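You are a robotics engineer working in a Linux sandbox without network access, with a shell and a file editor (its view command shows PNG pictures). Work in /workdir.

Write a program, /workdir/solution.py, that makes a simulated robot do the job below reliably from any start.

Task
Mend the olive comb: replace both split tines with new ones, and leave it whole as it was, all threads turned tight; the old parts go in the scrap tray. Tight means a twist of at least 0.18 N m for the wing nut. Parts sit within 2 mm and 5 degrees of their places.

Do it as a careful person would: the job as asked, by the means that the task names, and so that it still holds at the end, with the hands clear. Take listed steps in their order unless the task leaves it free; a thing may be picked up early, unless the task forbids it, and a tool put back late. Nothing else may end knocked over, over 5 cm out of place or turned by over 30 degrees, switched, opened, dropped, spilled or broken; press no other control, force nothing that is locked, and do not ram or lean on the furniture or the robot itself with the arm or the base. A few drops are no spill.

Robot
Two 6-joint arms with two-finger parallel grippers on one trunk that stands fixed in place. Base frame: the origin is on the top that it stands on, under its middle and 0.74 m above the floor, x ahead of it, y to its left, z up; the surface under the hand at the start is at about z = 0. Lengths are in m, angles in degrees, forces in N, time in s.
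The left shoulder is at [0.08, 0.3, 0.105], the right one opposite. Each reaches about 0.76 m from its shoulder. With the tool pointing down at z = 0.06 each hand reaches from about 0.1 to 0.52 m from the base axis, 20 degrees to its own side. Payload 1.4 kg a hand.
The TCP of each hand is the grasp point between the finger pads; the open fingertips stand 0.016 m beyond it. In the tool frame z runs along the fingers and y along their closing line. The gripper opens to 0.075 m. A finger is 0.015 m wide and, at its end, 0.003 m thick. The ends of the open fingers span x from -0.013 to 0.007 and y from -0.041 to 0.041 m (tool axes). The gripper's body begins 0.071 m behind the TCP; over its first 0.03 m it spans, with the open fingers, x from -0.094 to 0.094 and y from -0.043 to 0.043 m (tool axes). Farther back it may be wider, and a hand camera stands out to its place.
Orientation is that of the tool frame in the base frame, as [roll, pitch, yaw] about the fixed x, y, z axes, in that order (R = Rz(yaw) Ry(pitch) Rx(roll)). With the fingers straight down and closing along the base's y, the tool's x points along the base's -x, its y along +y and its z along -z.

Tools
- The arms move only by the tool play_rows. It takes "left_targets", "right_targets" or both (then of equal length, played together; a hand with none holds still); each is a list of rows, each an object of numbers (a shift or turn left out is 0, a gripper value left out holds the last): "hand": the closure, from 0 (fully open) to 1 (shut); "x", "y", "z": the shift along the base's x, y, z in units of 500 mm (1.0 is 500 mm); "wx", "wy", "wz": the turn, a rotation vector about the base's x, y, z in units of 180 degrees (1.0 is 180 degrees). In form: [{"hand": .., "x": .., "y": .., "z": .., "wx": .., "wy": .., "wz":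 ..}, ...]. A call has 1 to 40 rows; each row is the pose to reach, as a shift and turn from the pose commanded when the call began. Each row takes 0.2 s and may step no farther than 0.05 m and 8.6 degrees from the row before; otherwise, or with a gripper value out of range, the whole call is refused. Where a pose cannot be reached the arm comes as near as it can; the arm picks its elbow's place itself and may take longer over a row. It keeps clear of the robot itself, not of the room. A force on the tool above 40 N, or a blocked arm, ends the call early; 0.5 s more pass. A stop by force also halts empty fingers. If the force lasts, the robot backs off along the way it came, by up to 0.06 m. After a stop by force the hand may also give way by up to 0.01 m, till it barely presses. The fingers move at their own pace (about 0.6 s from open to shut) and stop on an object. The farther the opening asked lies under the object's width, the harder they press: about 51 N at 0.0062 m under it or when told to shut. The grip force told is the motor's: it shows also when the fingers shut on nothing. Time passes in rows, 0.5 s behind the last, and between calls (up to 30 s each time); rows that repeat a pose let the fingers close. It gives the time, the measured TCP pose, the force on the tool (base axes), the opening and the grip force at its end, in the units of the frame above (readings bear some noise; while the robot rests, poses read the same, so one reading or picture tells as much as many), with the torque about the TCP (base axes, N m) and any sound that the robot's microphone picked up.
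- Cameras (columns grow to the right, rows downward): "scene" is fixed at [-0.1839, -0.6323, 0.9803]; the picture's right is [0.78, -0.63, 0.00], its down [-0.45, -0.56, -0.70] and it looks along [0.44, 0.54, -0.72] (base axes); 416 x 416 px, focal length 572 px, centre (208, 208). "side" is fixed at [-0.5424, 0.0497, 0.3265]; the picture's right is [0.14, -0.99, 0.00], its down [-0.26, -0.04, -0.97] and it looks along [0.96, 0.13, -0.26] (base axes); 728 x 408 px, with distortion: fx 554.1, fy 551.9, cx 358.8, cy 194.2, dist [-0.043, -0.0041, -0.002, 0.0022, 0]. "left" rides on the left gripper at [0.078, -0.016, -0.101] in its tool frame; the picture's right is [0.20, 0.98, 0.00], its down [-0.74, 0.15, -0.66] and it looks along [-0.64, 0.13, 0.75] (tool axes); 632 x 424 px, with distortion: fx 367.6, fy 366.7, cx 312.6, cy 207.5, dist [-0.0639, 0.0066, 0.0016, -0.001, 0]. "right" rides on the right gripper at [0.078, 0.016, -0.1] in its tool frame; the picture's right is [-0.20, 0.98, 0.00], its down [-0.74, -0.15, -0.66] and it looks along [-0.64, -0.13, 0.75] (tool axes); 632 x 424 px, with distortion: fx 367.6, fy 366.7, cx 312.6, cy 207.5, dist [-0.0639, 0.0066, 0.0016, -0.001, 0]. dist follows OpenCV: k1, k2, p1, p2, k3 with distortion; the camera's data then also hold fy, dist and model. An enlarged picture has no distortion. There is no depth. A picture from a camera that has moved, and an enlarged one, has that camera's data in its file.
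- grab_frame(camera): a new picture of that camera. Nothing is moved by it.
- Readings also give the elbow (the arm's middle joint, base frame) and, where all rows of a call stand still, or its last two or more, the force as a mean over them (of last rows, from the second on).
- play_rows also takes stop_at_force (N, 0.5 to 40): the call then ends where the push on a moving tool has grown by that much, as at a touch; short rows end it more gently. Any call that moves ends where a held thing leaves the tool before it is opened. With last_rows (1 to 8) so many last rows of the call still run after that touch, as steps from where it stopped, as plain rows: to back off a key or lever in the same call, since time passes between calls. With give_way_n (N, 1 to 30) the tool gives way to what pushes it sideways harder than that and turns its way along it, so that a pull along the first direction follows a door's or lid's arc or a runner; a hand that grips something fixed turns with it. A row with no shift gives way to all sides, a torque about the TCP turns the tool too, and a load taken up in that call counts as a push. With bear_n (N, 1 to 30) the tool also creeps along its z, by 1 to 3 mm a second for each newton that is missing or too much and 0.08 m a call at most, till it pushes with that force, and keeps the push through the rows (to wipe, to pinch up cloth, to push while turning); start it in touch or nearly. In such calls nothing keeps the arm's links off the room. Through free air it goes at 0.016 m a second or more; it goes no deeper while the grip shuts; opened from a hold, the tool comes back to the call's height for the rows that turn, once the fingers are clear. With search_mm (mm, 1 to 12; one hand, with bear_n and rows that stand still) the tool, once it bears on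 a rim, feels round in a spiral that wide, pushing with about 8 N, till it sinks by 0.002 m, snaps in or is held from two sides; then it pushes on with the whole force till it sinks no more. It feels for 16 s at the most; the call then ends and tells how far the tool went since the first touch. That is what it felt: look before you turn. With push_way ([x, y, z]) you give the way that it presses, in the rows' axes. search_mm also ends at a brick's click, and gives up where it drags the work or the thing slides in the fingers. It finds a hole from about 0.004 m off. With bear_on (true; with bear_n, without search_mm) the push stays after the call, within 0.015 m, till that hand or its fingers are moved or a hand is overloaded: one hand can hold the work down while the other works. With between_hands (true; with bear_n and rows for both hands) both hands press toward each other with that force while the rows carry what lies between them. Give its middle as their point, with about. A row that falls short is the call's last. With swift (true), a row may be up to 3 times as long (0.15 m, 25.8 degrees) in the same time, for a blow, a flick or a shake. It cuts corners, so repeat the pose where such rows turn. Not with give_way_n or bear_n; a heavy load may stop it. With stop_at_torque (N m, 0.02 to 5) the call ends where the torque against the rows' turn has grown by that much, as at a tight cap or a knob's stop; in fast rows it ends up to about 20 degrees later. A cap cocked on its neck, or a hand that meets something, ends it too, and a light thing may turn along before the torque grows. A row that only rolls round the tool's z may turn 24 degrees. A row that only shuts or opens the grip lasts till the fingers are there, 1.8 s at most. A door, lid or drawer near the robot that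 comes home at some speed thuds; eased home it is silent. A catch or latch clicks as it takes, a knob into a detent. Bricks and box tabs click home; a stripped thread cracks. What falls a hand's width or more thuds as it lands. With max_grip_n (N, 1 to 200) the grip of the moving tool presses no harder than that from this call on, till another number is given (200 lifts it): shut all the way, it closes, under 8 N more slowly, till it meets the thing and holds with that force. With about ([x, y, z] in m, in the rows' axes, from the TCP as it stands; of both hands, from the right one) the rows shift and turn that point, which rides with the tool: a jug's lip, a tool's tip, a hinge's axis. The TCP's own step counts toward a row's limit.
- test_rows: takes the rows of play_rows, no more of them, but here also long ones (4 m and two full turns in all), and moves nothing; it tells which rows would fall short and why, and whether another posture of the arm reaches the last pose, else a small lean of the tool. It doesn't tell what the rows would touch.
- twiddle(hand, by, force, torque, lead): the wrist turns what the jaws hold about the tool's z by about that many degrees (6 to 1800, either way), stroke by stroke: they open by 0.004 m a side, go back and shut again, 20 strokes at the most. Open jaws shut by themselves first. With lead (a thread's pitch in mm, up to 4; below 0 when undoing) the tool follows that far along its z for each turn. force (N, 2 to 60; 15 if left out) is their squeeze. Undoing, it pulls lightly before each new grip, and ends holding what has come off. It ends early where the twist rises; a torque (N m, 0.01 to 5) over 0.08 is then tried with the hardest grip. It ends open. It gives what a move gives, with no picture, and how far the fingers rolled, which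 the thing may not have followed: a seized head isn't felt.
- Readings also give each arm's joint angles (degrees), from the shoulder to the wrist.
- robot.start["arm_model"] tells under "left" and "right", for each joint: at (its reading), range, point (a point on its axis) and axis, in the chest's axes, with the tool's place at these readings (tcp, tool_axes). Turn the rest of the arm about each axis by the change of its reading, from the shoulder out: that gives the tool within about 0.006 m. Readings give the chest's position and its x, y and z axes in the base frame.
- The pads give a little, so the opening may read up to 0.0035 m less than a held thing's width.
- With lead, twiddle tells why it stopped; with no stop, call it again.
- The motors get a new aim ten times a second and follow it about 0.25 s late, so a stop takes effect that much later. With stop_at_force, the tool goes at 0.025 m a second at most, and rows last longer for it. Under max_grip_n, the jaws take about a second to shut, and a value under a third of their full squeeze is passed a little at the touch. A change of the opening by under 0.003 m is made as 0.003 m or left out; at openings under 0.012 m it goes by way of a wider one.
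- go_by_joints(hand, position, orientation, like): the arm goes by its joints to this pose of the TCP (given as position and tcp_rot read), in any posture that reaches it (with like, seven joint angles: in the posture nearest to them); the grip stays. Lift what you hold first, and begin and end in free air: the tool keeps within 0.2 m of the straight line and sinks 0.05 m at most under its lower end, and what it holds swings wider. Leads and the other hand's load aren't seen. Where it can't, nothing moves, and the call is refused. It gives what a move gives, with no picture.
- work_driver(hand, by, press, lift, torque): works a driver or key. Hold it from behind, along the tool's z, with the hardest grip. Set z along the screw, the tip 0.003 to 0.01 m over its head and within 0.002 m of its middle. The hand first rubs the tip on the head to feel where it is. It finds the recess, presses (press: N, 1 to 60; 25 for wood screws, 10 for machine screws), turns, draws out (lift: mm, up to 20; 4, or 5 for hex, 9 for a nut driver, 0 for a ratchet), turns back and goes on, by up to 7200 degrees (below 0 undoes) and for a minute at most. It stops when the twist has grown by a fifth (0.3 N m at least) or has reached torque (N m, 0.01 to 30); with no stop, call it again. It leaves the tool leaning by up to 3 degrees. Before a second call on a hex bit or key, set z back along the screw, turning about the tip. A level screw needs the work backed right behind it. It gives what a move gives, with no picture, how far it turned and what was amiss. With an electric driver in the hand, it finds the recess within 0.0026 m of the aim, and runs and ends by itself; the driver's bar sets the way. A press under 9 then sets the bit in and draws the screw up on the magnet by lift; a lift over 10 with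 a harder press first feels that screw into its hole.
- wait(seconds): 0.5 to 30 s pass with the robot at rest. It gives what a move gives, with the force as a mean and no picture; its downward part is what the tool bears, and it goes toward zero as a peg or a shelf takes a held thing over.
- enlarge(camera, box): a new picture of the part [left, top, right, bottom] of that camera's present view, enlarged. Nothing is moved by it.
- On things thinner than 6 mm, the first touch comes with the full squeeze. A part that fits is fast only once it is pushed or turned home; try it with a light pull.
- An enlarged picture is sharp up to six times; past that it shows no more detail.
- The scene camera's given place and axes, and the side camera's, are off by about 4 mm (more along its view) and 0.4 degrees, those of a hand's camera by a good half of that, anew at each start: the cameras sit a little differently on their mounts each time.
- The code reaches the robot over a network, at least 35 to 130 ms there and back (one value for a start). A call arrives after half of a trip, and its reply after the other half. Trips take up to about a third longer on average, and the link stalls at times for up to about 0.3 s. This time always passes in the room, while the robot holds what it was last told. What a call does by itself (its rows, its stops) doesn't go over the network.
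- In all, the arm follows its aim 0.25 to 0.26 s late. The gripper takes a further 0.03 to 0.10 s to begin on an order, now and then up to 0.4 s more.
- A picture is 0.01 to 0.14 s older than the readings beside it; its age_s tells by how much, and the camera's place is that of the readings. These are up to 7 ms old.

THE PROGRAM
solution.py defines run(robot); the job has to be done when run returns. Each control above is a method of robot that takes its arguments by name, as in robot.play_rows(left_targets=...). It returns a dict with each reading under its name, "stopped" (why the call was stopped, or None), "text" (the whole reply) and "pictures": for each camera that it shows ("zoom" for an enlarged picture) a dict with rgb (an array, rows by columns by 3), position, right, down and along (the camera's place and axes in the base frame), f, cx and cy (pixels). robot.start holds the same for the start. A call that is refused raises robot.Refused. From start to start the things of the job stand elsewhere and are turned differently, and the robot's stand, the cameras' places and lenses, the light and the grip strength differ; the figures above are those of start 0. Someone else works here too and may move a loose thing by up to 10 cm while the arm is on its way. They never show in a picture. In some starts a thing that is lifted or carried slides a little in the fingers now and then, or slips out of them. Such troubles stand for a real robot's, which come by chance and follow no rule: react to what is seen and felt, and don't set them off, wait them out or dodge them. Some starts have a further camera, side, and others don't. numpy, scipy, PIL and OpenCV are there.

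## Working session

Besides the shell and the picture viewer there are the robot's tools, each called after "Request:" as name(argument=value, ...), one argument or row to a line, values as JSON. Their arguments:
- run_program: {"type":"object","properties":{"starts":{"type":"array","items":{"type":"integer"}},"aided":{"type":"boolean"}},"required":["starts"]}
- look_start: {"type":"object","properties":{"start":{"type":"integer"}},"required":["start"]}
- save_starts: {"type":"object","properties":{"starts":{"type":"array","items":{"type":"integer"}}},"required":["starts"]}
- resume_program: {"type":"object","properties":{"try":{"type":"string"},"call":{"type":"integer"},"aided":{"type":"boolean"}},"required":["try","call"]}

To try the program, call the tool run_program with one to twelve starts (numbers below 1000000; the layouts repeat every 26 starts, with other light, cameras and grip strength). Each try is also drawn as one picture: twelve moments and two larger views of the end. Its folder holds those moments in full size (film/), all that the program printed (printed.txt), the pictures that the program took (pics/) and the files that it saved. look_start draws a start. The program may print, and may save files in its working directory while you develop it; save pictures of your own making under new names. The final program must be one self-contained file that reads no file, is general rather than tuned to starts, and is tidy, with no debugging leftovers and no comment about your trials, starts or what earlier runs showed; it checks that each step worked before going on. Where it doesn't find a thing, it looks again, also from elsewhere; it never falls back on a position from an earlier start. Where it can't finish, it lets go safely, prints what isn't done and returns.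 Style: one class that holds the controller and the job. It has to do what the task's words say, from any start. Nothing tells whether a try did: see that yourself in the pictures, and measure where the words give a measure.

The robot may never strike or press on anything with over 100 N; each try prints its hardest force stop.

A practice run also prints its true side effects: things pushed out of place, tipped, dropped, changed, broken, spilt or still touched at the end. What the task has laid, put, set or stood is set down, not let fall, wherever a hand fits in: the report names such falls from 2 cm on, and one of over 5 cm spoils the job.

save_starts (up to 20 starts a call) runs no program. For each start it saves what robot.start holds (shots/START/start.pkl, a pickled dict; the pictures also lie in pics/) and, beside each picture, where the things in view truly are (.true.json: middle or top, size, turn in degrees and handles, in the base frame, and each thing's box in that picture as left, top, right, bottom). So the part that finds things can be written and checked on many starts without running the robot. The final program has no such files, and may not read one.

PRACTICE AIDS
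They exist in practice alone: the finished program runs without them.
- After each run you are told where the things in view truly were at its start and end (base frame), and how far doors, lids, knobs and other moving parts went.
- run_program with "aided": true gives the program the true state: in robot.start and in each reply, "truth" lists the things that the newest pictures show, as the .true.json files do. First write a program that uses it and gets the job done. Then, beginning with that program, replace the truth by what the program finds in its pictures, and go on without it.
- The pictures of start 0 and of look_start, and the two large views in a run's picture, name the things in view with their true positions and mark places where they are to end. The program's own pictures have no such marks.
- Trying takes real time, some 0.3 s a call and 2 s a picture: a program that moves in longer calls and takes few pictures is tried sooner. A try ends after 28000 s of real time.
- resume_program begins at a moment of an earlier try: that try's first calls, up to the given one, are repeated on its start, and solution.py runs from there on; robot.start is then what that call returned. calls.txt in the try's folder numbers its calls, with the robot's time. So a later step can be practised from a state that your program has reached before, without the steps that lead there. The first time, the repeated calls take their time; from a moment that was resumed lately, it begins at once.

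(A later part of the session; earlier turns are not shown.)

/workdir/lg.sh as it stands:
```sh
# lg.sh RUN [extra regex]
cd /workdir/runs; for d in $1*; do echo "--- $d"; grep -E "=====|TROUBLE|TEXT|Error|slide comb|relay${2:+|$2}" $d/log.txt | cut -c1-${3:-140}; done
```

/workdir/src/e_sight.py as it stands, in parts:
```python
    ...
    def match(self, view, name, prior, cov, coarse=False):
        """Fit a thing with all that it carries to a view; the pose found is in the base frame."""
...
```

Request:
run_program(
  starts=[52,54,55,60,61,62,64,71],
  aided=true,
)

```text
start 52: the program ran to its end; ended at 898 s after 619 calls; force stops 0; side effects: none; picture: runs/032_start52/film.png
truly, at the start (base frame, m): olive comb middle [0.341, 0.258, 0.026], turned -140.0 degrees; tine middle [0.431, 0.334, 0.058], turned -140.0 degrees; tine middle [0.594, 0.417, 0.054], turned -135.0 degrees; tine middle [0.394, 0.303, 0.058], turned -140.0 degrees; tine middle [0.376, 0.288, 0.058], turned -140.0 degrees; tine middle [0.559, 0.382, 0.054], turned -135.0 degrees; tine middle [0.339, 0.257, 0.058], turned -140.0 degrees; keeper bar middle [0.385, 0.295, 0.036], turned -140.0 degrees; wing nut middle [0.466, 0.363, 0.053], turned -140.0 degrees; wing nut middle [0.304, 0.228, 0.053], turned -140.0 degrees; split tine middle [0.413, 0.318, 0.058], turned -140.0 degrees; split tine middle [0.358, 0.272, 0.058], turned -140.0 degrees; scrap tray top [0.163, -0.101, 0.004], turned -162.0 degrees; leaflet middle [0.505, 0.054, 0.133], turned -150.0 degrees; scrap tray middle [0.163, -0.101, 0.014], turned -162.0 degrees
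truly, at the end (base frame, m): olive comb middle [0.325, 0.323, 0.026], turned -166.0 degrees; tine middle [0.44, 0.351, 0.058], turned -166.0 degrees; tine middle [0.417, 0.346, 0.058], turned 148.0 degrees; tine middle [0.393, 0.34, 0.058], turned -167.0 degrees; tine middle [0.37, 0.334, 0.058], turned -167.0 degrees; tine middle [0.347, 0.329, 0.058], turned 163.0 degrees; tine middle [0.323, 0.323, 0.058], turned -162.0 degrees; keeper bar middle [0.382, 0.337, 0.036], turned -166.0 degrees; wing nut middle [0.483, 0.362, 0.053], turned -154.0 degrees; wing nut middle [0.28, 0.312, 0.053], turned -139.0 degrees; split tine middle [0.147, -0.079, 0.01], turned 10.0 degrees; split tine middle [0.17, -0.116, 0.01], turned -67.0 degrees; scrap tray top [0.163, -0.101, 0.004], turned -162.0 degrees; scrap tray middle [0.163, -0.101, 0.014], turned -162.0 degrees; leaflet middle [0.505, 0.054, 0.133], turned -150.0 degrees
Trouble: no room to turn the second nut
The comb is mended.

start 54: the program ran to its end; ended at 264 s after 188 calls; force stops 0; side effects: comb tine is still touched; picture: runs/032_start54/film.png
truly, at the start (base frame, m): olive comb middle [0.416, -0.003, 0.026], turned -94.0 degrees; tine middle [0.425, 0.115, 0.058], turned -94.0 degrees; tine middle [0.275, 0.165, 0.054], turned -90.0 degrees; tine middle [0.421, 0.067, 0.058], turned -94.0 degrees; tine middle [0.419, 0.043, 0.058], turned -94.0 degrees; tine middle [0.275, 0.115, 0.054], turned -90.0 degrees; tine middle [0.416, -0.005, 0.058], turned -94.0 degrees; keeper bar middle [0.42, 0.055, 0.036], turned -94.0 degrees; wing nut middle [0.428, 0.159, 0.053], turned -94.0 degrees; wing nut middle [0.412, -0.05, 0.053], turned -94.0 degrees; split tine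 middle [0.423, 0.091, 0.058], turned -94.0 degrees; split tine middle [0.417, 0.019, 0.058], turned -94.0 degrees; scrap tray top [0.193, -0.506, 0.004], turned -97.0 degrees; leaflet middle [0.598, -0.147, 0.133], turned -96.0 degrees; scrap tray middle [0.193, -0.506, 0.014], turned -97.0 degrees
truly, at the end (base frame, m): olive comb middle [0.408, -0.009, 0.026], turned -95.0 degrees; tine middle [0.419, 0.109, 0.058], turned -95.0 degrees; tine middle [0.275, 0.165, 0.054], turned -90.0 degrees; tine middle [0.414, 0.061, 0.058], turned -95.0 degrees; tine middle [0.412, 0.037, 0.058], turned -95.0 degrees; tine middle [0.275, 0.115, 0.054], turned -90.0 degrees; tine middle [0.408, -0.011, 0.058], turned -95.0 degrees; keeper bar middle [0.413, 0.049, 0.036], turned -95.0 degrees; wing nut middle [0.298, -0.026, 0.011], turned -79.0 degrees; wing nut middle [0.404, -0.056, 0.054], turned -49.0 degrees; split tine middle [0.416, 0.085, 0.058], turned -95.0 degrees; split tine middle [0.41, 0.013, 0.058], turned -95.0 degrees; scrap tray top [0.193, -0.506, 0.004], turned -97.0 degrees; leaflet middle [0.598, -0.147, 0.133], turned -96.0 degrees
Trouble: the right arm fell short: None
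Trouble: the right arm fell short: None
Trouble: the right arm fell short: None
Trouble: the right arm fell short: None
Trouble: the right arm fell short: None
Trouble: the right arm fell short: None
Trouble: the right arm fell short: None
Trouble: the right arm fell short: None
Trouble: the right arm fell short: None
stopped for study

start 55: the program ran to its end; ended at 861 s after 634 calls; force stops 0; side effects: none; picture: runs/032_start55/film.png
truly, at the start (base frame, m): olive comb middle [0.321, 0.122, 0.026], turned -159.0 degrees; tine middle [0.43, 0.165, 0.058], turned -159.0 degrees; tine middle [0.523, 0.346, 0.054], turned -135.0 degrees; tine middle [0.386, 0.147, 0.058], turned -159.0 degrees; tine middle [0.363, 0.138, 0.058], turned -159.0 degrees; tine middle [0.488, 0.311, 0.054], turned -135.0 degrees; tine middle [0.319, 0.121, 0.058], turned -159.0 degrees; keeper bar middle [0.375, 0.143, 0.036], turned -159.0 degrees; wing nut middle [0.472, 0.181, 0.053], turned -159.0 degrees; wing nut middle [0.277, 0.104, 0.053], turned -159.0 degrees; split tine middle [0.408, 0.156, 0.058], turned -159.0 degrees; split tine middle [0.341, 0.13, 0.058], turned -159.0 degrees; scrap tray top [0.142, -0.107, 0.004], turned -134.0 degrees; scrap tray middle [0.142, -0.107, 0.014], turned -134.0 degrees; leaflet middle [0.545, -0.081, 0.133], turned -130.0 degrees
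truly, at the end (base frame, m): olive comb middle [0.306, 0.155, 0.026], turned -171.0 degrees; tine middle [0.423, 0.174, 0.058], turned -160.0 degrees; tine middle [0.399, 0.17, 0.058], turned 144.0 degrees; tine middle [0.375, 0.166, 0.058], turned -176.0 degrees; tine middle [0.351, 0.162, 0.058], turned -167.0 degrees; tine middle [0.328, 0.159, 0.058], turned 158.0 degrees; tine middle [0.304, 0.155, 0.058], turned -172.0 degrees; keeper bar middle [0.364, 0.164, 0.036], turned -171.0 degrees; wing nut middle [0.467, 0.181, 0.053], turned -83.0 degrees; wing nut middle [0.259, 0.148, 0.052], turned 29.0 degrees; split tine middle [0.127, -0.096, 0.01], turned 89.0 degrees; split tine middle [0.148, -0.146, 0.01], turned 63.0 degrees; scrap tray top [0.142, -0.107, 0.004], turned -134.0 degrees; scrap tray middle [0.142, -0.107, 0.014], turned -134.0 degrees; leaflet middle [0.545, -0.081, 0.133], turned -130.0 degrees
The comb is mended.

start 60: the program ran to its end; ended at 974 s after 685 calls; force stops 0; side effects: none; picture: runs/032_start60/film.png
truly, at the start (base frame, m): olive comb middle [0.363, 0.114, 0.026], turned -154.0 degrees; tine middle [0.469, 0.165, 0.058], turned -154.0 degrees; tine middle [0.594, 0.417, 0.054], turned -135.0 degrees; tine middle [0.426, 0.144, 0.058], turned -154.0 degrees; tine middle [0.404, 0.134, 0.058], turned -154.0 degrees; tine middle [0.559, 0.382, 0.054], turned -135.0 degrees; tine middle [0.361, 0.113, 0.058], turned -154.0 degrees; keeper bar middle [0.415, 0.139, 0.036], turned -154.0 degrees; wing nut middle [0.51, 0.185, 0.053], turned -154.0 degrees; wing nut middle [0.32, 0.094, 0.053], turned -154.0 degrees; split tine middle [0.447, 0.155, 0.058], turned -154.0 degrees;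 split tine middle [0.382, 0.124, 0.058], turned -154.0 degrees; scrap tray top [0.195, -0.143, 0.004], turned -129.0 degrees; scrap tray middle [0.195, -0.143, 0.014], turned -129.0 degrees; leaflet middle [0.609, 0.044, 0.133], turned -141.0 degrees
truly, at the end (base frame, m): olive comb middle [0.329, 0.156, 0.026], turned -161.0 degrees; tine middle [0.441, 0.193, 0.058], turned -131.0 degrees; tine middle [0.35, 0.162, 0.058], turned 154.0 degrees; tine middle [0.396, 0.177, 0.058], turned -146.0 degrees; tine middle [0.373, 0.17, 0.058], turned -171.0 degrees; tine middle [0.418, 0.185, 0.058], turned 154.0 degrees; tine middle [0.327, 0.155, 0.058], turned -176.0 degrees; keeper bar middle [0.385, 0.173, 0.036], turned -161.0 degrees; wing nut middle [0.483, 0.207, 0.053], turned -84.0 degrees; wing nut middle [0.284, 0.141, 0.052], turned 57.0 degrees; split tine middle [0.226, -0.151, 0.01], turned 141.0 degrees; split tine middle [0.166, -0.113, 0.01], turned 98.0 degrees; scrap tray top [0.195, -0.143, 0.004], turned -129.0 degrees; scrap tray middle [0.195, -0.143, 0.014], turned -129.0 degrees
Trouble: the tray is not where it was
The comb is mended.

start 61: the program ran to its end; ended at 851 s after 621 calls; force stops 0; side effects: none; picture: runs/032_start61/film.png
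truly, at the start (base frame, m): olive comb middle [0.318, 0.173, 0.026], turned -164.0 degrees; tine middle [0.431, 0.206, 0.058], turned -164.0 degrees; tine middle [0.594, 0.417, 0.054], turned -135.0 degrees; tine middle [0.385, 0.192, 0.058], turned -164.0 degrees; tine middle [0.362, 0.186, 0.058], turned -164.0 degrees; tine middle [0.559, 0.382, 0.054], turned -135.0 degrees; tine middle [0.316, 0.172, 0.058], turned -164.0 degrees; keeper bar middle [0.374, 0.189, 0.036], turned -164.0 degrees; wing nut middle [0.475, 0.219, 0.053], turned -164.0 degrees; wing nut middle [0.273, 0.159, 0.053], turned -164.0 degrees; split tine middle [0.408, 0.199, 0.058], turned -164.0 degrees; split tine middle [0.339, 0.179, 0.058], turned -164.0 degrees; scrap tray top [0.208, -0.138, 0.004], turned -173.0 degrees; scrap tray middle [0.208, -0.138, 0.014], turned -173.0 degrees; leaflet middle [0.684, 0.036, 0.133], turned -137.0 degrees
truly, at the end (base frame, m): olive comb middle [0.314, 0.191, 0.026], turned -170.0 degrees; tine middle [0.43, 0.211, 0.058], turned -167.0 degrees; tine middle [0.407, 0.207, 0.058], turned 133.0 degrees; tine middle [0.383, 0.203, 0.058], turned -169.0 degrees; tine middle [0.359, 0.198, 0.058], turned -168.0 degrees; tine middle [0.336, 0.194, 0.058], turned 133.0 degrees; tine middle [0.312, 0.19, 0.058], turned -170.0 degrees; keeper bar middle [0.372, 0.2, 0.036], turned -170.0 degrees; wing nut middle [0.475, 0.219, 0.053], turned -85.0 degrees; wing nut middle [0.268, 0.182, 0.053], turned 75.0 degrees; split tine middle [0.2, -0.116, 0.01], turned -36.0 degrees; split tine middle [0.213, -0.151, 0.01], turned -40.0 degrees; scrap tray top [0.208, -0.138, 0.004], turned -173.0 degrees; scrap tray middle [0.208, -0.138, 0.014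], turned -173.0 degrees
The comb is mended.

start 62: the program ran to its end; ended at 988 s after 707 calls; force stops 0; side effects: none; picture: runs/032_start62/film.png
truly, at the start (base frame, m): olive comb middle [0.387, 0.225, 0.026], turned -160.0 degrees; tine middle [0.498, 0.267, 0.058], turned -160.0 degrees; tine middle [0.594, 0.417, 0.054], turned -135.0 degrees; tine middle [0.453, 0.25, 0.058], turned -160.0 degrees; tine middle [0.43, 0.241, 0.058], turned -160.0 degrees; tine middle [0.559, 0.382, 0.054], turned -135.0 degrees; tine middle [0.385, 0.225, 0.058], turned -160.0 degrees; keeper bar middle [0.442, 0.246, 0.036], turned -160.0 degrees; wing nut middle [0.54, 0.282, 0.053], turned -160.0 degrees; wing nut middle [0.343, 0.209, 0.053], turned -160.0 degrees; split tine middle [0.475, 0.258, 0.058], turned -160.0 degrees; split tine middle [0.408, 0.233, 0.058], turned -160.0 degrees; scrap tray top [0.178, -0.053, 0.004], turned -98.0 degrees; scrap tray middle [0.178, -0.053, 0.014], turned -98.0 degrees; leaflet middle [0.526, -0.047, 0.133], turned -138.0 degrees
truly, at the end (base frame, m): olive comb middle [0.351, 0.22, 0.026], turned -154.0 degrees; tine middle [0.458, 0.271, 0.058], turned -155.0 degrees; tine middle [0.371, 0.229, 0.058], turned 178.0 degrees; tine middle [0.414, 0.25, 0.058], turned -152.0 degrees; tine middle [0.393, 0.24, 0.058], turned -154.0 degrees; tine middle [0.436, 0.261, 0.058], turned 162.0 degrees; tine middle [0.35, 0.219, 0.058], turned -153.0 degrees; keeper bar middle [0.404, 0.245, 0.036], turned -154.0 degrees; wing nut middle [0.498, 0.29, 0.053], turned -73.0 degrees; wing nut middle [0.309, 0.2, 0.052], turned 59.0 degrees; split tine middle [0.194, -0.032, 0.01], turned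 -97.0 degrees; split tine middle [0.182, -0.067, 0.01], turned -93.0 degrees; scrap tray top [0.178, -0.053, 0.004], turned -98.0 degrees; scrap tray middle [0.178, -0.053, 0.014], turned -98.0 degrees; leaflet middle [0.526, -0.047, 0.133], turned -138.0 degrees
Trouble: the left arm fell short: None
Trouble: the left arm fell short: None
Trouble: the left arm fell short: None
Trouble: the left arm fell short: None
Trouble: the left arm fell short: None
The comb is mended.

start 64: the program ran to its end; ended at 907 s after 653 calls; force stops 0; side effects: none; picture: runs/032_start64/film.png
truly, at the start (base frame, m): olive comb middle [0.386, 0.262, 0.026], turned -162.0 degrees; tine middle [0.499, 0.297, 0.058], turned -162.0 degrees; tine middle [0.594, 0.417, 0.054], turned -135.0 degrees; tine middle [0.453, 0.283, 0.058], turned -162.0 degrees; tine middle [0.43, 0.276, 0.058], turned -162.0 degrees; tine middle [0.559, 0.382, 0.054], turned -135.0 degrees; tine middle [0.384, 0.261, 0.058], turned -162.0 degrees; keeper bar middle [0.442, 0.279, 0.036], turned -162.0 degrees; wing nut middle [0.542, 0.311, 0.053], turned -162.0 degrees; wing nut middle [0.342, 0.247, 0.053], turned -162.0 degrees; split tine middle [0.476, 0.29, 0.058], turned -162.0 degrees; split tine middle [0.407, 0.268, 0.058], turned -162.0 degrees; scrap tray top [0.27, -0.064, 0.004], turned -104.0 degrees; scrap tray middle [0.27, -0.064, 0.014], turned -104.0 degrees; leaflet middle [0.639, 0.031, 0.133], turned -132.0 degrees
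truly, at the end (base frame, m): olive comb middle [0.359, 0.25, 0.026], turned -157.0 degrees; tine middle [0.468, 0.296, 0.058], turned -143.0 degrees; tine middle [0.38, 0.258, 0.058], turned 173.0 degrees; tine middle [0.423, 0.278, 0.058], turned -144.0 degrees; tine middle [0.402, 0.268, 0.058], turned -151.0 degrees; tine middle [0.446, 0.287, 0.058], turned 157.0 degrees; tine middle [0.358, 0.249, 0.058], turned -158.0 degrees; keeper bar middle [0.413, 0.272, 0.036], turned -157.0 degrees; wing nut middle [0.509, 0.314, 0.053], turned -74.0 degrees; wing nut middle [0.316, 0.231, 0.052], turned 99.0 degrees; split tine middle [0.286, -0.086, 0.01], turned 134.0 degrees; split tine middle [0.269, -0.064, 0.01], turned -148.0 degrees; scrap tray top [0.27, -0.064, 0.004], turned -104.0 degrees; scrap tray middle [0.27, -0.064, 0.014], turned -104.0 degrees
The comb is mended.

start 71: the program ran to its end; ended at 697 s after 525 calls; force stops 0; side effects: comb nut is still touched; picture: runs/032_start71/film.png
truly, at the start (base frame, m): olive comb middle [0.24, -0.016, 0.026], turned -55.0 degrees; tine middle [0.172, 0.08, 0.058], turned -55.0 degrees; tine middle [0.275, 0.265, 0.054], turned -90.0 degrees; tine middle [0.199, 0.041, 0.058], turned -55.0 degrees; tine middle [0.213, 0.021, 0.058], turned -55.0 degrees; tine middle [0.275, 0.215, 0.054], turned -90.0 degrees; tine middle [0.241, -0.018, 0.058], turned -55.0 degrees; keeper bar middle [0.206, 0.031, 0.036], turned -55.0 degrees; wing nut middle [0.146, 0.117, 0.053], turned -55.0 degrees; wing nut middle [0.267, -0.055, 0.053], turned -55.0 degrees; split tine middle [0.186, 0.061, 0.058], turned -55.0 degrees; split tine middle [0.227, 0.002, 0.058], turned -55.0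 degrees; scrap tray top [0.289, -0.36, 0.004], turned -74.0 degrees; scrap tray middle [0.289, -0.36, 0.014], turned -74.0 degrees; leaflet middle [0.527, 0.023, 0.133], turned -79.0 degrees
truly, at the end (base frame, m): olive comb middle [0.25, 0.021, 0.026], turned -70.0 degrees; tine middle [0.21, 0.132, 0.058], turned -54.0 degrees; tine middle [0.218, 0.11, 0.058], turned 125.0 degrees; tine middle [0.226, 0.087, 0.058], turned -55.0 degrees; tine middle [0.234, 0.065, 0.058], turned -55.0 degrees; tine middle [0.242, 0.042, 0.058], turned 125.0 degrees; tine middle [0.251, 0.02, 0.058], turned -83.0 degrees; keeper bar middle [0.231, 0.076, 0.036], turned -70.0 degrees; wing nut middle [0.147, -0.05, 0.114], turned -142.0 degrees; split tine middle [0.316, -0.381, 0.01], turned -41.0 degrees; split tine middle [0.286, -0.36, 0.01], turned 168.0 degrees; scrap tray top [0.289, -0.36, 0.004], turned -74.0 degrees; scrap tray middle [0.289, -0.36, 0.014], turned -74.0 degrees; leaflet middle [0.527, 0.023, 0.133], turned -79.0 degrees
Trouble: the comb is not where it was
Trouble: no way to carry the bar
Trouble: the bar is not where it was
Trouble: the left arm fell short: stopped in row 5 (left hand): the held thing left the tool; the commanded pose is now the measured one
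Trouble: the right hand cannot get into place
Trouble: the right hand cannot get into place
Trouble: no room to turn the first nut
Trouble: the right hand cannot get into place
Trouble: no room to turn the first nut
stopped for study
```

```bash
cd /workdir && cat > oor.py <<'E'
import pickle,sys,glob,numpy as np
for d in sorted(glob.glob(f'/workdir/runs/{sys.argv[1]}*')):
  for n,k,a,r in pickle.load(open(d+'/calls.pkl','rb')):
    t=r.get('text','')
    if 'out of reach' in t:
        h='left' if 'left_targets' in a else 'right'; print(d[-7:],n,h,len(a.get(h+'_targets',[])),np.round(r[h+'_joint angles']),t[t.index('out of reach')+46:].split('\n')[0][:150])
E
python3 oor.py 032; grep -h RECHECK runs/032_*/log.txt | cut -d' ' -f4- | paste -sd';'; bash lg.sh 032_start71 "pick|put|strokes" 150 | tail -32; grep TROUBLE runs/032_start{52,54,60,62}/log.txt | cut -c10-170 | uniq | head -12
```

```text
start54 164 right 28 [ 33.  40.   0.  60.  87.  74. -99.] : row 19 (row 19: joint 4 at its end (1 is at the shoulder); short by 0.004 m and 0.0 degrees)
start54 167 right 3 [ 33.  40.   0.  60.  88.  74. -98.] : row 2 (row 2: joint 4 at its end (1 is at the shoulder); short by 0.01 m and 0.0 degrees)
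start54 170 right 3 [ 33.  40.   0.  60.  88.  74. -98.] : row 2 (row 2: joint 4 at its end (1 is at the shoulder); short by 0.009 m and 0.0 degrees)
start54 173 right 3 [ 34.  40.   0.  60.  88.  74. -98.] : row 2 (row 2: joint 4 at its end (1 is at the shoulder); short by 0.009 m and 0.0 degrees)
start54 176 right 3 [ 34.  40.   0.  61.  88.  74. -98.] : row 2 (row 2: joint 4 at its end (1 is at the shoulder); short by 0.009 m and 0.0 degrees)
start54 179 right 3 [ 34.  40.   0.  61.  88.  74. -98.] : row 2 (row 2: joint 4 at its end (1 is at the shoulder); short by 0.009 m and 0.0 degrees)
start54 182 right 3 [ 34.  40.   0.  61.  88.  74. -98.] : row 2 (row 2: joint 4 at its end (1 is at the shoulder); short by 0.009 m and 0.0 degrees)
start54 185 right 3 [ 34.  40.   0.  61.  88.  74. -98.] : row 2 (row 2: joint 4 at its end (1 is at the shoulder); short by 0.009 m and 0.0 degrees)
start54 188 right 3 [ 34.  40.   0.  61.  88.  75. -98.] : row 2 (row 2: joint 4 at its end (1 is at the shoulder); short by 0.01 m and 0.0 degrees)
start62 121 left 2 [  3.  45.   0.  49.  88.  85. -82.] : row 2 (row 2: joint 4 at its end (1 is at the shoulder); short by 0.005 m and 1.0 degrees)
start62 124 left 2 [  3.  45.   0.  49.  88.  86. -82.] : row 2 (row 2: joint 4 at its end (1 is at the shoulder); short by 0.005 m and 0.0 degrees)
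start62 127 left 2 [  3.  45.   0.  49.  88.  86. -82.] : row 2 (row 2: joint 4 at its end (1 is at the shoulder); short by 0.005 m and 0.0 degrees)
start62 130 left 2 [  3.  45.   0.  50.  88.  86. -82.] : row 2 (row 2: joint 4 at its end (1 is at the shoulder); short by 0.005 m and 0.0 degrees)
start62 133 left 2 [  3.  45.   0.  50.  88.  86. -82.] : row 2 (row 2: joint 4 at its end (1 is at the shoulder); short by 0.005 m and 0.0 degrees)
first nut True moved 0.2;second nut True moved 0.2;first nut True moved 0.1;second nut True moved -29.9;first nut True moved -0.3;second nut True moved -3.7;first nut False moved 69.1;second nut False moved -36.1;first nut True moved -51.6;second nut True moved -3.4;first nut False moved -62.0;second nut True moved -12.0
258 418 put tine 2 lean 83 cost 1.6
269 430 ===== fit the first spare cpu 38
269 430 pick first spare left cost 5.8 rank 0
282 445 put first spare lean 0 cost 0.0
286 447 TROUBLE RuntimeError: the comb is not where it was ['insist', 'fit', 'bring', 'approach', 'see', 'lose']
299 457 put first spare lean 0 cost 0.0
347 503 ===== fit the second spare cpu 45
347 503 pick second spare left cost 5.9 rank 1
357 515 put second spare lean 0 cost 0.0
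394 548 ===== fit the bar cpu 48
394 548 slide comb by [-13.  -9.   0.]
402 559 TROUBLE RuntimeError: no way to carry the bar ['insist', 'fit', 'pick']
404 562 slide comb by [ 0.  0. -6.]
415 578 pick bar left cost 6.7 rank 1
419 584 TROUBLE RuntimeError: the bar is not where it was ['insist', 'fit', 'pick', 'approach', 'see', 'lose']
426 592 pick bar left cost 6.7 rank 1
435 603 TEXT stopped in row 5 (left hand): the held thing left the tool; the commanded pose is now the measured one time_s: 603.3 | left_position: [0.
435 603 TROUBLE RuntimeError: the left arm fell short: stopped in row 5 (left hand): the held thing left the tool; the commanded pose is now the measu
444 613 pick bar left cost 6.7 rank 1
451 622 put bar lean 0 cost 0.0
471 644 ===== run down the first nut cpu 55
471 644 strokes first nut right 6 -84.0 least 1.4
472 648 pick first nut right cost 2.6 rank 0
482 656 TROUBLE RuntimeError: the right hand cannot get into place ['insist', 'fit_nut', 'start_thread', 'pick', 'approach']
484 659 strokes first nut right 6 -84.0 least 1.4
484 659 pick first nut right cost 2.6 rank 0
509 680 TROUBLE RuntimeError: the right hand cannot get into place ['insist', 'fit_nut', 'start_thread', 'approach']
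511 683 TROUBLE RuntimeError: no room to turn the first nut ['insist', 'fit_nut', 'start_thread', 'prepare_strokes']
513 685 put first nut lean 0 cost 1.0
523 694 TROUBLE RuntimeError: the right hand cannot get into place ['insist', 'recover', 'lay_down', 'bring', 'approach']
525 697 TROUBLE RuntimeError: no room to turn the first nut ['insist', 'fit_nut', 'start_thread', 'prepare_strokes']
525 697 ===== end
start52/log.txt:595 869 TROUBLE RuntimeError: no room to turn the second nut ['insist', 'recheck', 'prepare_strokes']
start54/log.txt:164 244 TROUBLE RuntimeError: the right arm fell short: None ['insist', 'lay_aside', 'undo', 'turn', 'play', 'send']
start54/log.txt:167 246 TROUBLE RuntimeError: the right arm fell short: None ['insist', 'recover', 'rise', 'slide', 'play', 'send']
start54/log.txt:170 249 TROUBLE RuntimeError: the right arm fell short: None ['insist', 'recover', 'rise', 'slide', 'play', 'send']
start54/log.txt:173 252 TROUBLE RuntimeError: the right arm fell short: None ['insist', 'recover', 'rise', 'slide', 'play', 'send']
start54/log.txt:176 254 TROUBLE RuntimeError: the right arm fell short: None ['insist', 'recover', 'rise', 'slide', 'play', 'send']
start54/log.txt:179 257 TROUBLE RuntimeError: the right arm fell short: None ['insist', 'recover', 'rise', 'slide', 'play', 'send']
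start54/log.txt:182 259 TROUBLE RuntimeError: the right arm fell short: None ['insist', 'recover', 'rise', 'slide', 'play', 'send']
start54/log.txt:185 262 TROUBLE RuntimeError: the right arm fell short: None ['insist', 'recover', 'rise', 'slide', 'play', 'send']
start54/log.txt:188 264 TROUBLE RuntimeError: the right arm fell short: None ['insist', 'recover', 'rise', 'slide', 'play', 'send']
start60/log.txt:271 418 TROUBLE RuntimeError: the tray is not where it was ['insist', 'scrap', 'lay_down', 'bring', 'approach', 'see', 'lose']
start62/log.txt:121 182 TROUBLE RuntimeError: the left arm fell short: None ['insist', 'lay_aside', 'undo', 'grip_nut', 'travel', 'play', 'send']
```

```bash
cd /workdir && for s in 52 55 60 61 62 64; do echo "--- $s"; grep -E "tighten (first|second)|RECHECK|===== (run down|tighten|recheck)" runs/032_start$s/log.txt | sed -e 's/ cpu.*//; s/ nut//; s/0\././g' | cut -d' ' -f1,3- | grep -v ===== | cut -c1-260; done
```

```text
--- 52
528 tighten second z 42.4 16:.12 32:.07 48:.11 64:.07 80:.08 96:.07 112:.14 128:.05 144:.05 160:.08 176:-.01 180:.06
547 tighten second z 41.8 16:.13 32:.11 48:.08 64:.09 80:.10 96:.07 112:.10 128:.09 144:.00 160:.11 176:.11 181:.05
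558 tighten second z 41.2 16:.22 22:.18 28:.21 34:.55
569 tighten first z 42.0 16:.03 32:.40
583 tighten first z 41.8 16:-.05 32:.42
587 RECHECK first True moved .2
614 tighten second z 41.2 16:.05 32:.55
618 RECHECK second True moved .2
--- 55
523 tighten second z 42.3 16:.14 32:.10 48:.09 64:.12 80:.09 96:.07 112:.08 128:.08 144:.11 160:.06 176:.05 181:.06
549 tighten second z 41.7 16:.08 32:.13 48:.13 64:.17 70:.11 86:.20 92:.17 98:.17 104:.14 120:.29 126:.20 132:.20 138:.20 144:.12 160:.30 166:.22 172:.27 178:.21 182:.27
561 tighten second z 41.1 16:.01 26:.36
573 tighten second z 41.1 16:.01 25:.37
592 tighten first z 41.9 16:.10 32:.17 38:.14 54:.14 70:.20 76:.10 92:.26 98:.17 104:.21 104:.16
602 tighten first z 41.6 16:.38
613 tighten first z 41.6 16:.33 22:.44
617 RECHECK first True moved .1
629 tighten second z 41.2 16:.13 32:.33 38:.33 44:.36 50:.42
633 RECHECK second True moved -29.9
--- 60
605 tighten second z 42.2 16:.08 32:.11 48:.07 64:.11 80:.14 96:.10 112:.09 128:.15 134:.10 150:.15 156:.06 172:.10 181:.11
636 tighten second z 41.6 16:.10 32:.16 38:.11 54:.19 60:.15 66:.17 72:.18 78:.27 84:.20 90:.19 96:.21 102:.20 108:.10 124:.16 130:.25 136:.18 142:.28 148:.25 154:.22 160:.25 166:.22 172:.28 178:.36 182:.28
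649 tighten first z 41.9 16:.03 32:.20 38:.23 43:.21
656 tighten first z 41.9 16:.38
667 tighten first z 41.9 16:.35 22:.37
671 RECHECK first True moved -.3
680 tighten second z 41.3 16:.22 22:.42
684 RECHECK second True moved -3.7
--- 61
538 tighten second z 42.6 16:.06 32:.08 48:.05 64:.07 80:.06 96:.14 112:.10 128:.06 144:.07 160:.01 176:-.01 180:.05
555 tighten second z 42.0 16:.07 32:.12 48:.09 64:.11 80:.13 96:.22 102:.16 108:.10 124:.28 130:.29 136:.41
573 tighten first z 41.7 16:.07 32:.25 38:.26 44:.20 50:.27 56:.24 62:.31 68:.36 74:.43
591 tighten first z 41.7 16:.14 32:.10 48:.13 64:.12 80:.16 86:.09 102:.16 108:.15 114:.17 118:.19
595 RECHECK first False moved 69.1
616 tighten second z 41.6 16:.16 22:.16 28:.20 34:.24 40:.27 46:.28 52:.23 58:.29 62:.28
620 RECHECK second False moved -36.1
--- 62
586 tighten second z 42.5 16:.06 32:.05 48:.11 64:.08 80:.08 96:.10 112:.07 128:.07 144:.01 160:.06 176:.03 181:.05
614 tighten second z 41.9 16:.12 32:.11 48:.12 64:.21 70:.22 76:.19 82:.25 88:.26 94:.24 100:.10 116:.19 122:.17 128:.18 134:.15 140:.23 146:.25 152:.20 158:.25 164:.22 170:.17 176:.24 181:.25
628 tighten second z 41.2 16:.26 22:.30 25:.26
636 tighten second z 41.2 16:.10 32:.45
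649 tighten first z 42.0 16:.09 32:.34 38:.33 44:.49
686 tighten first z 41.5 16:.20 22:.18 28:.14 44:.32 50:.22 56:.31 62:.25 68:.29 73:.37
690 RECHECK first True moved -51.6
702 tighten second z 41.4 16:.15 22:.30 28:.42
706 RECHECK second True moved -3.4
--- 64
516 tighten second z 42.6 16:.10 32:.06 48:.02 64:.07 80:.11 96:.06 112:.12 128:.08 144:.08 160:.09 176:.07 180:.09
535 tighten second z 42.1 16:-.01 32:.10 48:.04 64:.10 80:.05 96:.13 112:.07 128:.08 144:.11 160:.12 176:.16 181:.04
564 tighten second z 41.5 16:.07 32:.11 48:.19 54:.13 70:.17 76:.16 82:.12 98:.17 104:.24 110:.18 116:.21 122:.26 128:.19 134:.21 140:.28 146:.25 152:.23 158:.21 164:.18 170:.20 176:.25 182:.28 182:.24
576 tighten second z 41.0 16:-.02 26:.21
583 tighten second z 41.0 16:.62
593 tighten first z 41.9 16:.02 32:.71
634 tighten first z 41.6 16:.06 32:.19 38:.18 44:.17 50:.18 56:.21 62:.26 68:.20 74:.20 80:.24 83:.22
638 RECHECK first False moved -62.0
648 tighten second z 4.9 16:-.04 32:.31 38:.44
652 RECHECK second True moved -12.0
```

```bash
cd /workdir && cat > tq.py <<'E'
import pickle,sys,glob,numpy as np
d,=glob.glob(f'/workdir/runs/{sys.argv[1]}'); a,b=int(sys.argv[2]),int(sys.argv[3]); first=True
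for n,k,ar,r in pickle.load(open(d+'/calls.pkl','rb')):
    if a<=n<=b and k=='play_rows':
        h='left' if 'left_targets' in ar else 'right'; t=r['truth']; t=t['things'] if isinstance(t,dict) else t
        p=np.array(r[h+'_position']); nuts=sorted([x for x in t if x['name']=='wing nut'],key=lambda x:np.linalg.norm(np.array(x['centre'])-p)); bar=[x for x in t if x['name']=='keeper bar'][0]
        if first and len(sys.argv)>4: print(nuts[0],bar); first=False
        print(n,'hand %.0f'%r[h+'_tcp_rot'][2],'nut %.1f z %.1f'%(nuts[0]['yaw'],nuts[0]['centre'][2]*1e3),'bar %.1f z %.1f'%(bar['yaw'],bar['centre'][2]*1e3),'w %.1f'%(r[h+'_gripper_width']*1e3),'F',r[h+'_ft_force'],'T',r[h+'_ft_torque'])
E
python3 tq.py 032_start55 526 573 v
```

```text
{'name': 'wing nut', 'centre': [0.265, 0.115, 0.053], 'size': [0.04, 0.017, 0.022], 'yaw': -135.0, 'tilt': 0, 'foot_top_z': [0.042, 0.064]} {'name': 'keeper bar', 'centre': [0.364, 0.151, 0.036], 'size': [0.24, 0.034, 0.012], 'yaw': -160.0, 'tilt': 0, 'foot_top_z': [0.03, 0.042]}
527 hand -137 nut -135.0 z 53.0 bar -160.0 z 36.0 w 23.0 F [0.5, 0.5, 1.9] T [0.07, 0.03, -0.05]
528 hand -137 nut -135.0 z 53.0 bar -160.0 z 36.0 w 23.0 F [-1.0, 0.6, 1.3] T [0.06, -0.01, 0.0]
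529 hand -137 nut -136.0 z 53.0 bar -160.0 z 36.0 w 15.9 F [-0.3, -0.5, 1.2] T [-0.02, 0.0, -0.03]
530 hand -137 nut -136.0 z 53.0 bar -160.0 z 36.0 w 15.9 F [-0.6, -1.2, 17.5] T [0.09, -0.11, 0.03]
531 hand -153 nut -151.0 z 53.0 bar -160.0 z 36.0 w 15.9 F [0.7, -2.0, 18.2] T [0.14, -0.01, 0.08]
532 hand -168 nut -166.0 z 53.0 bar -160.0 z 36.0 w 15.9 F [-0.4, -2.0, 16.5] T [0.22, -0.14, 0.13]
533 hand 176 nut 178.0 z 53.0 bar -160.0 z 36.0 w 15.9 F [0.8, -1.8, 17.4] T [0.14, -0.06, 0.13]
534 hand 160 nut 162.0 z 53.0 bar -160.0 z 36.0 w 15.9 F [0.8, -2.6, 18.0] T [0.25, -0.03, 0.17]
535 hand 154 nut 156.0 z 53.0 bar -160.0 z 36.0 w 15.9 F [0.7, -1.4, 15.2] T [-0.05, -0.09, 0.11]
536 hand 138 nut 141.0 z 52.0 bar -160.0 z 36.0 w 15.9 F [-0.9, -1.7, 15.7] T [0.18, -0.08, 0.2]
537 hand 132 nut 135.0 z 52.0 bar -160.0 z 36.0 w 15.9 F [0.7, -0.6, 15.7] T [-0.15, 0.03, 0.17]
538 hand 126 nut 130.0 z 52.0 bar -160.0 z 36.0 w 15.9 F [-2.0, 0.2, 15.6] T [0.05, -0.17, 0.17]
539 hand 120 nut 124.0 z 52.0 bar -160.0 z 36.0 w 15.9 F [-1.3, 0.7, 16.4] T [-0.09, -0.14, 0.14]
540 hand 104 nut 109.0 z 52.0 bar -160.0 z 36.0 w 15.9 F [-1.0, -0.5, 15.5] T [-0.06, -0.07, 0.29]
541 hand 98 nut 103.0 z 52.0 bar -160.0 z 36.0 w 15.9 F [-0.2, 1.0, 16.9] T [0.04, -0.1, 0.2]
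542 hand 92 nut 98.0 z 52.0 bar -160.0 z 36.0 w 15.9 F [-2.0, 0.4, 16.6] T [0.01, -0.17, 0.2]
543 hand 86 nut 96.0 z 52.0 bar -160.0 z 36.0 w 15.9 F [-2.3, -1.2, 17.4] T [0.04, -0.24, 0.2]
544 hand 79 nut 95.0 z 52.0 bar -160.0 z 36.0 w 15.4 F [-2.3, 0.3, 17.2] T [0.03, -0.27, 0.12]
545 hand 65 nut 87.0 z 52.0 bar -160.0 z 36.0 w 15.1 F [-1.5, -0.9, 16.4] T [0.09, -0.17, 0.3]
546 hand 58 nut 81.0 z 52.0 bar -160.0 z 36.0 w 15.1 F [-1.3, 1.1, 16.3] T [-0.02, -0.07, 0.22]
547 hand 53 nut 76.0 z 52.0 bar -160.0 z 36.0 w 15.1 F [-1.0, -0.9, 18.5] T [0.18, 0.05, 0.27]
548 hand 46 nut 70.0 z 52.0 bar -160.0 z 36.0 w 15.1 F [-0.7, -0.7, 16.8] T [0.21, 0.12, 0.21]
549 hand 43 nut 66.0 z 52.0 bar -160.0 z 36.0 w 15.1 F [-0.5, 0.6, 16.8] T [0.14, 0.04, 0.27]
550 hand 45 nut 68.0 z 52.0 bar -160.0 z 36.0 w 15.1 F [1.5, 0.2, -1.4] T [-0.03, 0.02, -0.03]
551 hand -135 nut 68.0 z 52.0 bar -160.0 z 36.0 w 23.2 F [-0.9, 3.3, -1.0] T [-0.04, 0.03, -0.04]
553 hand 67 nut 68.0 z 52.0 bar -160.0 z 36.0 w 23.2 F [0.0, -0.6, -0.5] T [0.02, -0.03, 0.03]
555 hand 67 nut 68.0 z 52.0 bar -160.0 z 36.0 w 23.2 F [1.1, -1.1, 0.5] T [0.06, 0.05, 0.03]
557 hand 67 nut 68.0 z 52.0 bar -160.0 z 36.0 w 23.2 F [-1.6, 1.9, 0.4] T [0.05, -0.01, 0.02]
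558 hand 67 nut 68.0 z 52.0 bar -160.0 z 36.0 w 15.9 F [-0.5, 0.1, 0.7] T [0.04, 0.04, -0.02]
559 hand 67 nut 68.0 z 52.0 bar -160.0 z 36.0 w 15.9 F [0.1, 0.3, 17.7] T [-0.03, -0.02, 0.0]
560 hand 52 nut 68.0 z 52.0 bar -160.0 z 36.0 w 15.4 F [-3.6, -0.6, 16.4] T [-0.01, -0.12, 0.01]
561 hand 43 nut 67.0 z 52.0 bar -161.0 z 36.0 w 15.1 F [0.1, -0.9, 17.9] T [0.19, 0.22, 0.36]
562 hand 45 nut 67.0 z 52.0 bar -161.0 z 36.0 w 15.1 F [0.4, -1.8, 0.1] T [0.0, 0.13, -0.05]
563 hand -135 nut 67.0 z 52.0 bar -161.0 z 36.0 w 23.0 F [-0.9, 2.4, -1.1] T [-0.03, -0.03, -0.07]
565 hand 66 nut 67.0 z 52.0 bar -161.0 z 36.0 w 23.0 F [-1.5, 1.2, -2.2] T [0.03, -0.05, 0.02]
567 hand 66 nut 67.0 z 52.0 bar -161.0 z 36.0 w 23.0 F [-0.8, -0.2, 2.1] T [0.06, 0.03, 0.04]
569 hand 66 nut 67.0 z 52.0 bar -161.0 z 36.0 w 23.0 F [1.1, -2.2, 1.1] T [0.07, 0.01, 0.02]
570 hand 66 nut 67.0 z 52.0 bar -161.0 z 36.0 w 15.9 F [0.3, 0.2, 1.2] T [-0.02, 0.04, 0.04]
571 hand 66 nut 67.0 z 52.0 bar -161.0 z 36.0 w 15.9 F [-0.6, 0.3, 19.2] T [-0.03, -0.07, -0.01]
572 hand 50 nut 67.0 z 52.0 bar -161.0 z 36.0 w 15.4 F [0.2, 0.2, 17.2] T [-0.01, -0.08, 0.01]
573 hand 43 nut 66.0 z 52.0 bar -162.0 z 36.0 w 15.1 F [-0.9, -1.3, 17.5] T [0.01, 0.1, 0.37]
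```

```bash
cd /workdir && python3 - <<'E'
import pickle,glob,collections,re
C=collections.Counter(); ex={}
for d in sorted(glob.glob('/workdir/runs/0[23]*/calls.pkl')):
    for n,k,a,r in pickle.load(open(d,'rb')):
        for l in r.get('text','').split('\n'):
            if not re.match(r'(time_s|left_|right_|chest|truth)',l):
                key=re.sub(r'[-\d.]+','#',l)[:70]; C[key]+=1; ex[key]=(d[14:25],n)
        for q in r: 
            if not re.match(r'(time_s|left_|right_|chest|truth|text|stopped)',q): C['KEY '+q]+=1; ex['KEY '+q]=0
for k,v in C.most_common(22): print(v,k,ex[k])
E
python3 tq.py 032_start61 556 616 | cut -c1-120
```

```text
6120 left joints allow a turn about the tool's z of: [#, #] ('032_start71', 472)
6120 KEY left joints allow a turn about the tool's z of 0
2906 # times; it has an f, cx and cy of its own ('032_start71', 523)
2151 KEY 0.92 times; it has an f, cx and cy of its own 0
1341 right joints allow a turn about the tool's z of: [#, #] ('032_start71', 525)
1341 KEY right joints allow a turn about the tool's z of 0
45 KEY 1.00 times; it has an f, cx and cy of its own 0
31 hardest press of base, trunk or arm so far: # N ('028_start47', 411)
31 stops so far: # ('028_start47', 411)
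31 KEY hardest press of base, trunk or arm so far 0
31 KEY stops so far 0
26 KEY 1.81 times; it has an f, cx and cy of its own 0
24 KEY 1.20 times; it has an f, cx and cy of its own 0
18 KEY 0.97 times; it has an f, cx and cy of its own 0
18 KEY 2.14 times; it has an f, cx and cy of its own 0
16 KEY 1.82 times; it has an f, cx and cy of its own 0
16 KEY 1.25 times; it has an f, cx and cy of its own 0
15 KEY 5.70 times; it has an f, cx and cy of its own 0
14 KEY 1.24 times; it has an f, cx and cy of its own 0
14 left hand out of reach, approached as far as the arm can: row # (row # ('032_start62', 133)
14 KEY left hand out of reach, approached as far as the arm can 0
14 KEY 1.18 times; it has an f, cx and cy of its own 0
556 hand 96 nut 113.0 z 53.0 bar -164.0 z 36.0 w 15.0 F [4.1, -0.9, 0.3] T [-0.16, 0.13, -0.07]
557 hand 97 nut 114.0 z 52.0 bar -164.0 z 36.0 w 23.0 F [0.6, -0.5, -2.1] T [-0.01, -0.01, -0.01]
558 hand -101 nut 75.0 z 54.0 bar -164.0 z 36.0 w 23.0 F [3.4, -0.5, 2.2] T [0.0, 0.02, 0.04]
560 hand -101 nut 75.0 z 54.0 bar -164.0 z 36.0 w 23.0 F [3.2, -0.7, -0.1] T [-0.03, 0.02, -0.01]
562 hand -101 nut 75.0 z 54.0 bar -164.0 z 36.0 w 23.0 F [1.2, 0.1, 0.7] T [0.0, 0.06, 0.0]
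563 hand -101 nut 75.0 z 54.0 bar -164.0 z 36.0 w 15.9 F [0.3, 0.1, 1.0] T [0.02, 0.02, -0.01]
564 hand -101 nut 75.0 z 54.0 bar -164.0 z 36.0 w 15.9 F [1.4, -0.5, 19.4] T [-0.13, 0.06, 0.05]
565 hand -117 nut 73.0 z 54.0 bar -164.0 z 36.0 w 15.5 F [-1.4, -0.4, 16.6] T [-0.01, -0.1, 0.07]
566 hand -132 nut 63.0 z 53.0 bar -164.0 z 36.0 w 15.2 F [-5.6, 0.6, 16.8] T [-0.05, -0.64, 0.25]
567 hand -137 nut 58.0 z 53.0 bar -164.0 z 36.0 w 15.2 F [-0.1, 0.3, 18.5] T [-0.15, -0.02, 0.26]
568 hand -143 nut 52.0 z 53.0 bar -165.0 z 36.0 w 15.2 F [-2.4, 1.1, 16.1] T [0.03, -0.12, 0.2]
569 hand -149 nut 46.0 z 53.0 bar -166.0 z 36.0 w 15.2 F [-0.6, 0.8, 18.2] T [-0.18, 0.05, 0.27]
570 hand -155 nut 40.0 z 53.0 bar -168.0 z 36.0 w 15.2 F [-3.8, 1.9, 16.3] T [-0.16, -0.38, 0.24]
571 hand -161 nut 34.0 z 53.0 bar -169.0 z 36.0 w 15.2 F [-1.0, 1.2, 16.3] T [-0.28, -0.15, 0.31]
572 hand -166 nut 29.0 z 53.0 bar -169.0 z 36.0 w 15.2 F [-2.8, 1.5, 14.2] T [-0.22, -0.31, 0.36]
573 hand -172 nut 23.0 z 53.0 bar -169.0 z 36.0 w 15.2 F [0.5, 0.2, 16.1] T [-0.06, 0.02, 0.43]
574 hand -171 nut 23.0 z 55.0 bar -169.0 z 37.0 w 15.2 F [2.9, 0.2, -2.3] T [-0.03, -0.03, -0.19]
575 hand -171 nut 23.0 z 53.0 bar -170.0 z 36.0 w 23.2 F [-2.5, 0.9, -1.5] T [0.03, -0.04, -0.01]
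577 hand -153 nut 23.0 z 53.0 bar -170.0 z 36.0 w 23.2 F [-2.4, 0.4, -0.6] T [-0.02, -0.02, -0.06]
579 hand -153 nut 23.0 z 53.0 bar -170.0 z 36.0 w 23.2 F [5.3, -0.5, 1.8] T [0.02, 0.05, -0.02]
580 hand -153 nut 23.0 z 53.0 bar -170.0 z 36.0 w 15.9 F [4.9, -0.6, 0.6] T [0.07, 0.11, 0.03]
581 hand -153 nut 23.0 z 53.0 bar -170.0 z 36.0 w 15.9 F [0.4, 1.3, 16.9] T [-0.02, -0.02, -0.03]
582 hand -168 nut 11.0 z 53.0 bar -170.0 z 36.0 w 15.9 F [-3.8, -0.1, 16.8] T [0.08, -0.11, 0.14]
583 hand 176 nut -4.0 z 53.0 bar -170.0 z 36.0 w 15.9 F [2.5, -1.3, 18.8] T [0.16, 0.05, 0.1]
584 hand 160 nut -20.0 z 53.0 bar -170.0 z 36.0 w 15.9 F [2.7, -1.0, 18.6] T [0.11, -0.03, 0.13]
585 hand 144 nut -35.0 z 53.0 bar -170.0 z 36.0 w 15.9 F [-0.6, 0.6, 16.8] T [-0.05, -0.16, 0.12]
586 hand 128 nut -52.0 z 53.0 bar -170.0 z 36.0 w 15.9 F [-0.2, 0.6, 17.2] T [-0.09, -0.03, 0.16]
587 hand 122 nut -57.0 z 53.0 bar -170.0 z 36.0 w 15.9 F [-3.7, 0.1, 15.5] T [-0.03, -0.16, 0.09]
588 hand 106 nut -73.0 z 53.0 bar -170.0 z 36.0 w 15.9 F [1.6, -0.1, 19.7] T [0.07, -0.05, 0.16]
589 hand 100 nut -78.0 z 53.0 bar -170.0 z 36.0 w 15.9 F [1.4, 0.4, 17.0] T [-0.1, -0.01, 0.15]
590 hand 94 nut -84.0 z 53.0 bar -170.0 z 36.0 w 15.9 F [-3.0, 0.3, 16.6] T [-0.05, -0.07, 0.17]
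591 hand 90 nut -87.0 z 53.0 bar -170.0 z 36.0 w 15.9 F [1.6, -0.7, 17.8] T [0.0, -0.05, 0.19]
592 hand 90 nut -88.0 z 53.0 bar -170.0 z 36.0 w 15.9 F [8.9, -2.6, 1.5] T [0.0, 0.4, 0.17]
593 hand -91 nut -88.0 z 53.0 bar -170.0 z 36.0 w 22.9 F [-0.3, -1.4, -0.7] T [-0.02, 0.0, -0.01]
596 hand 88 nut 111.0 z 53.0 bar -170.0 z 36.0 w 22.9 F [1.8, -2.0, 1.6] T [0.07, 0.03, 0.11]
598 hand 114 nut 111.0 z 53.0 bar -170.0 z 36.0 w 22.9 F [2.2, 0.1, 1.4] T [0.01, 0.01, -0.04]
600 hand 115 nut 111.0 z 53.0 bar -170.0 z 36.0 w 22.9 F [1.3, -0.3, 1.1] T [-0.02, 0.05, -0.03]
602 hand 115 nut 111.0 z 53.0 bar -170.0 z 36.0 w 22.9 F [-0.7, -1.7, 1.1] T [0.02, 0.05, 0.04]
603 hand 116 nut 111.0 z 52.0 bar -170.0 z 36.0 w 22.9 F [-2.3, 0.2, 1.3] T [-0.03, -0.02, 0.0]
604 hand 115 nut 111.0 z 52.0 bar -170.0 z 36.0 w 22.8 F [0.7, -1.0, 0.7] T [0.05, -0.03, 0.01]
605 hand 115 nut 111.0 z 53.0 bar -170.0 z 36.0 w 22.9 F [2.0, -0.6, 0.3] T [0.02, 0.02, 0.01]
606 hand 115 nut 111.0 z 53.0 bar -170.0 z 36.0 w 15.9 F [0.7, -0.4, 1.3] T [-0.02, -0.05, -0.02]
607 hand 115 nut 111.0 z 53.0 bar -170.0 z 36.0 w 15.9 F [-2.1, -0.3, 16.6] T [-0.13, -0.2, 0.05]
608 hand 100 nut 111.0 z 52.0 bar -170.0 z 36.0 w 15.4 F [-0.8, -1.1, 16.6] T [-0.01, -0.17, 0.16]
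609 hand 94 nut 110.0 z 52.0 bar -170.0 z 36.0 w 15.2 F [-2.2, -2.2, 17.2] T [0.12, -0.32, 0.16]
610 hand 89 nut 106.0 z 52.0 bar -170.0 z 36.0 w 15.1 F [-2.2, -2.2, 16.5] T [0.03, -0.16, 0.2]
611 hand 83 nut 101.0 z 52.0 bar -170.0 z 36.0 w 15.1 F [-0.9, -1.0, 16.5] T [0.13, 0.0, 0.24]
612 hand 77 nut 95.0 z 52.0 bar -170.0 z 36.0 w 15.1 F [0.1, 0.0, 17.7] T [-0.09, 0.19, 0.27]
613 hand 71 nut 89.0 z 52.0 bar -169.0 z 36.0 w 15.1 F [-3.5, -1.2, 17.1] T [0.06, -0.24, 0.28]
614 hand 65 nut 83.0 z 52.0 bar -170.0 z 36.0 w 15.1 F [-1.4, -1.1, 16.8] T [0.1, -0.04, 0.23]
615 hand 59 nut 77.0 z 52.0 bar -170.0 z 36.0 w 15.1 F [0.4, -0.6, 16.0] T [0.02, 0.19, 0.29]
616 hand 55 nut 74.0 z 52.0 bar -170.0 z 36.0 w 15.1 F [-1.8, -0.2, 16.6] T [0.03, -0.1, 0.28]
```

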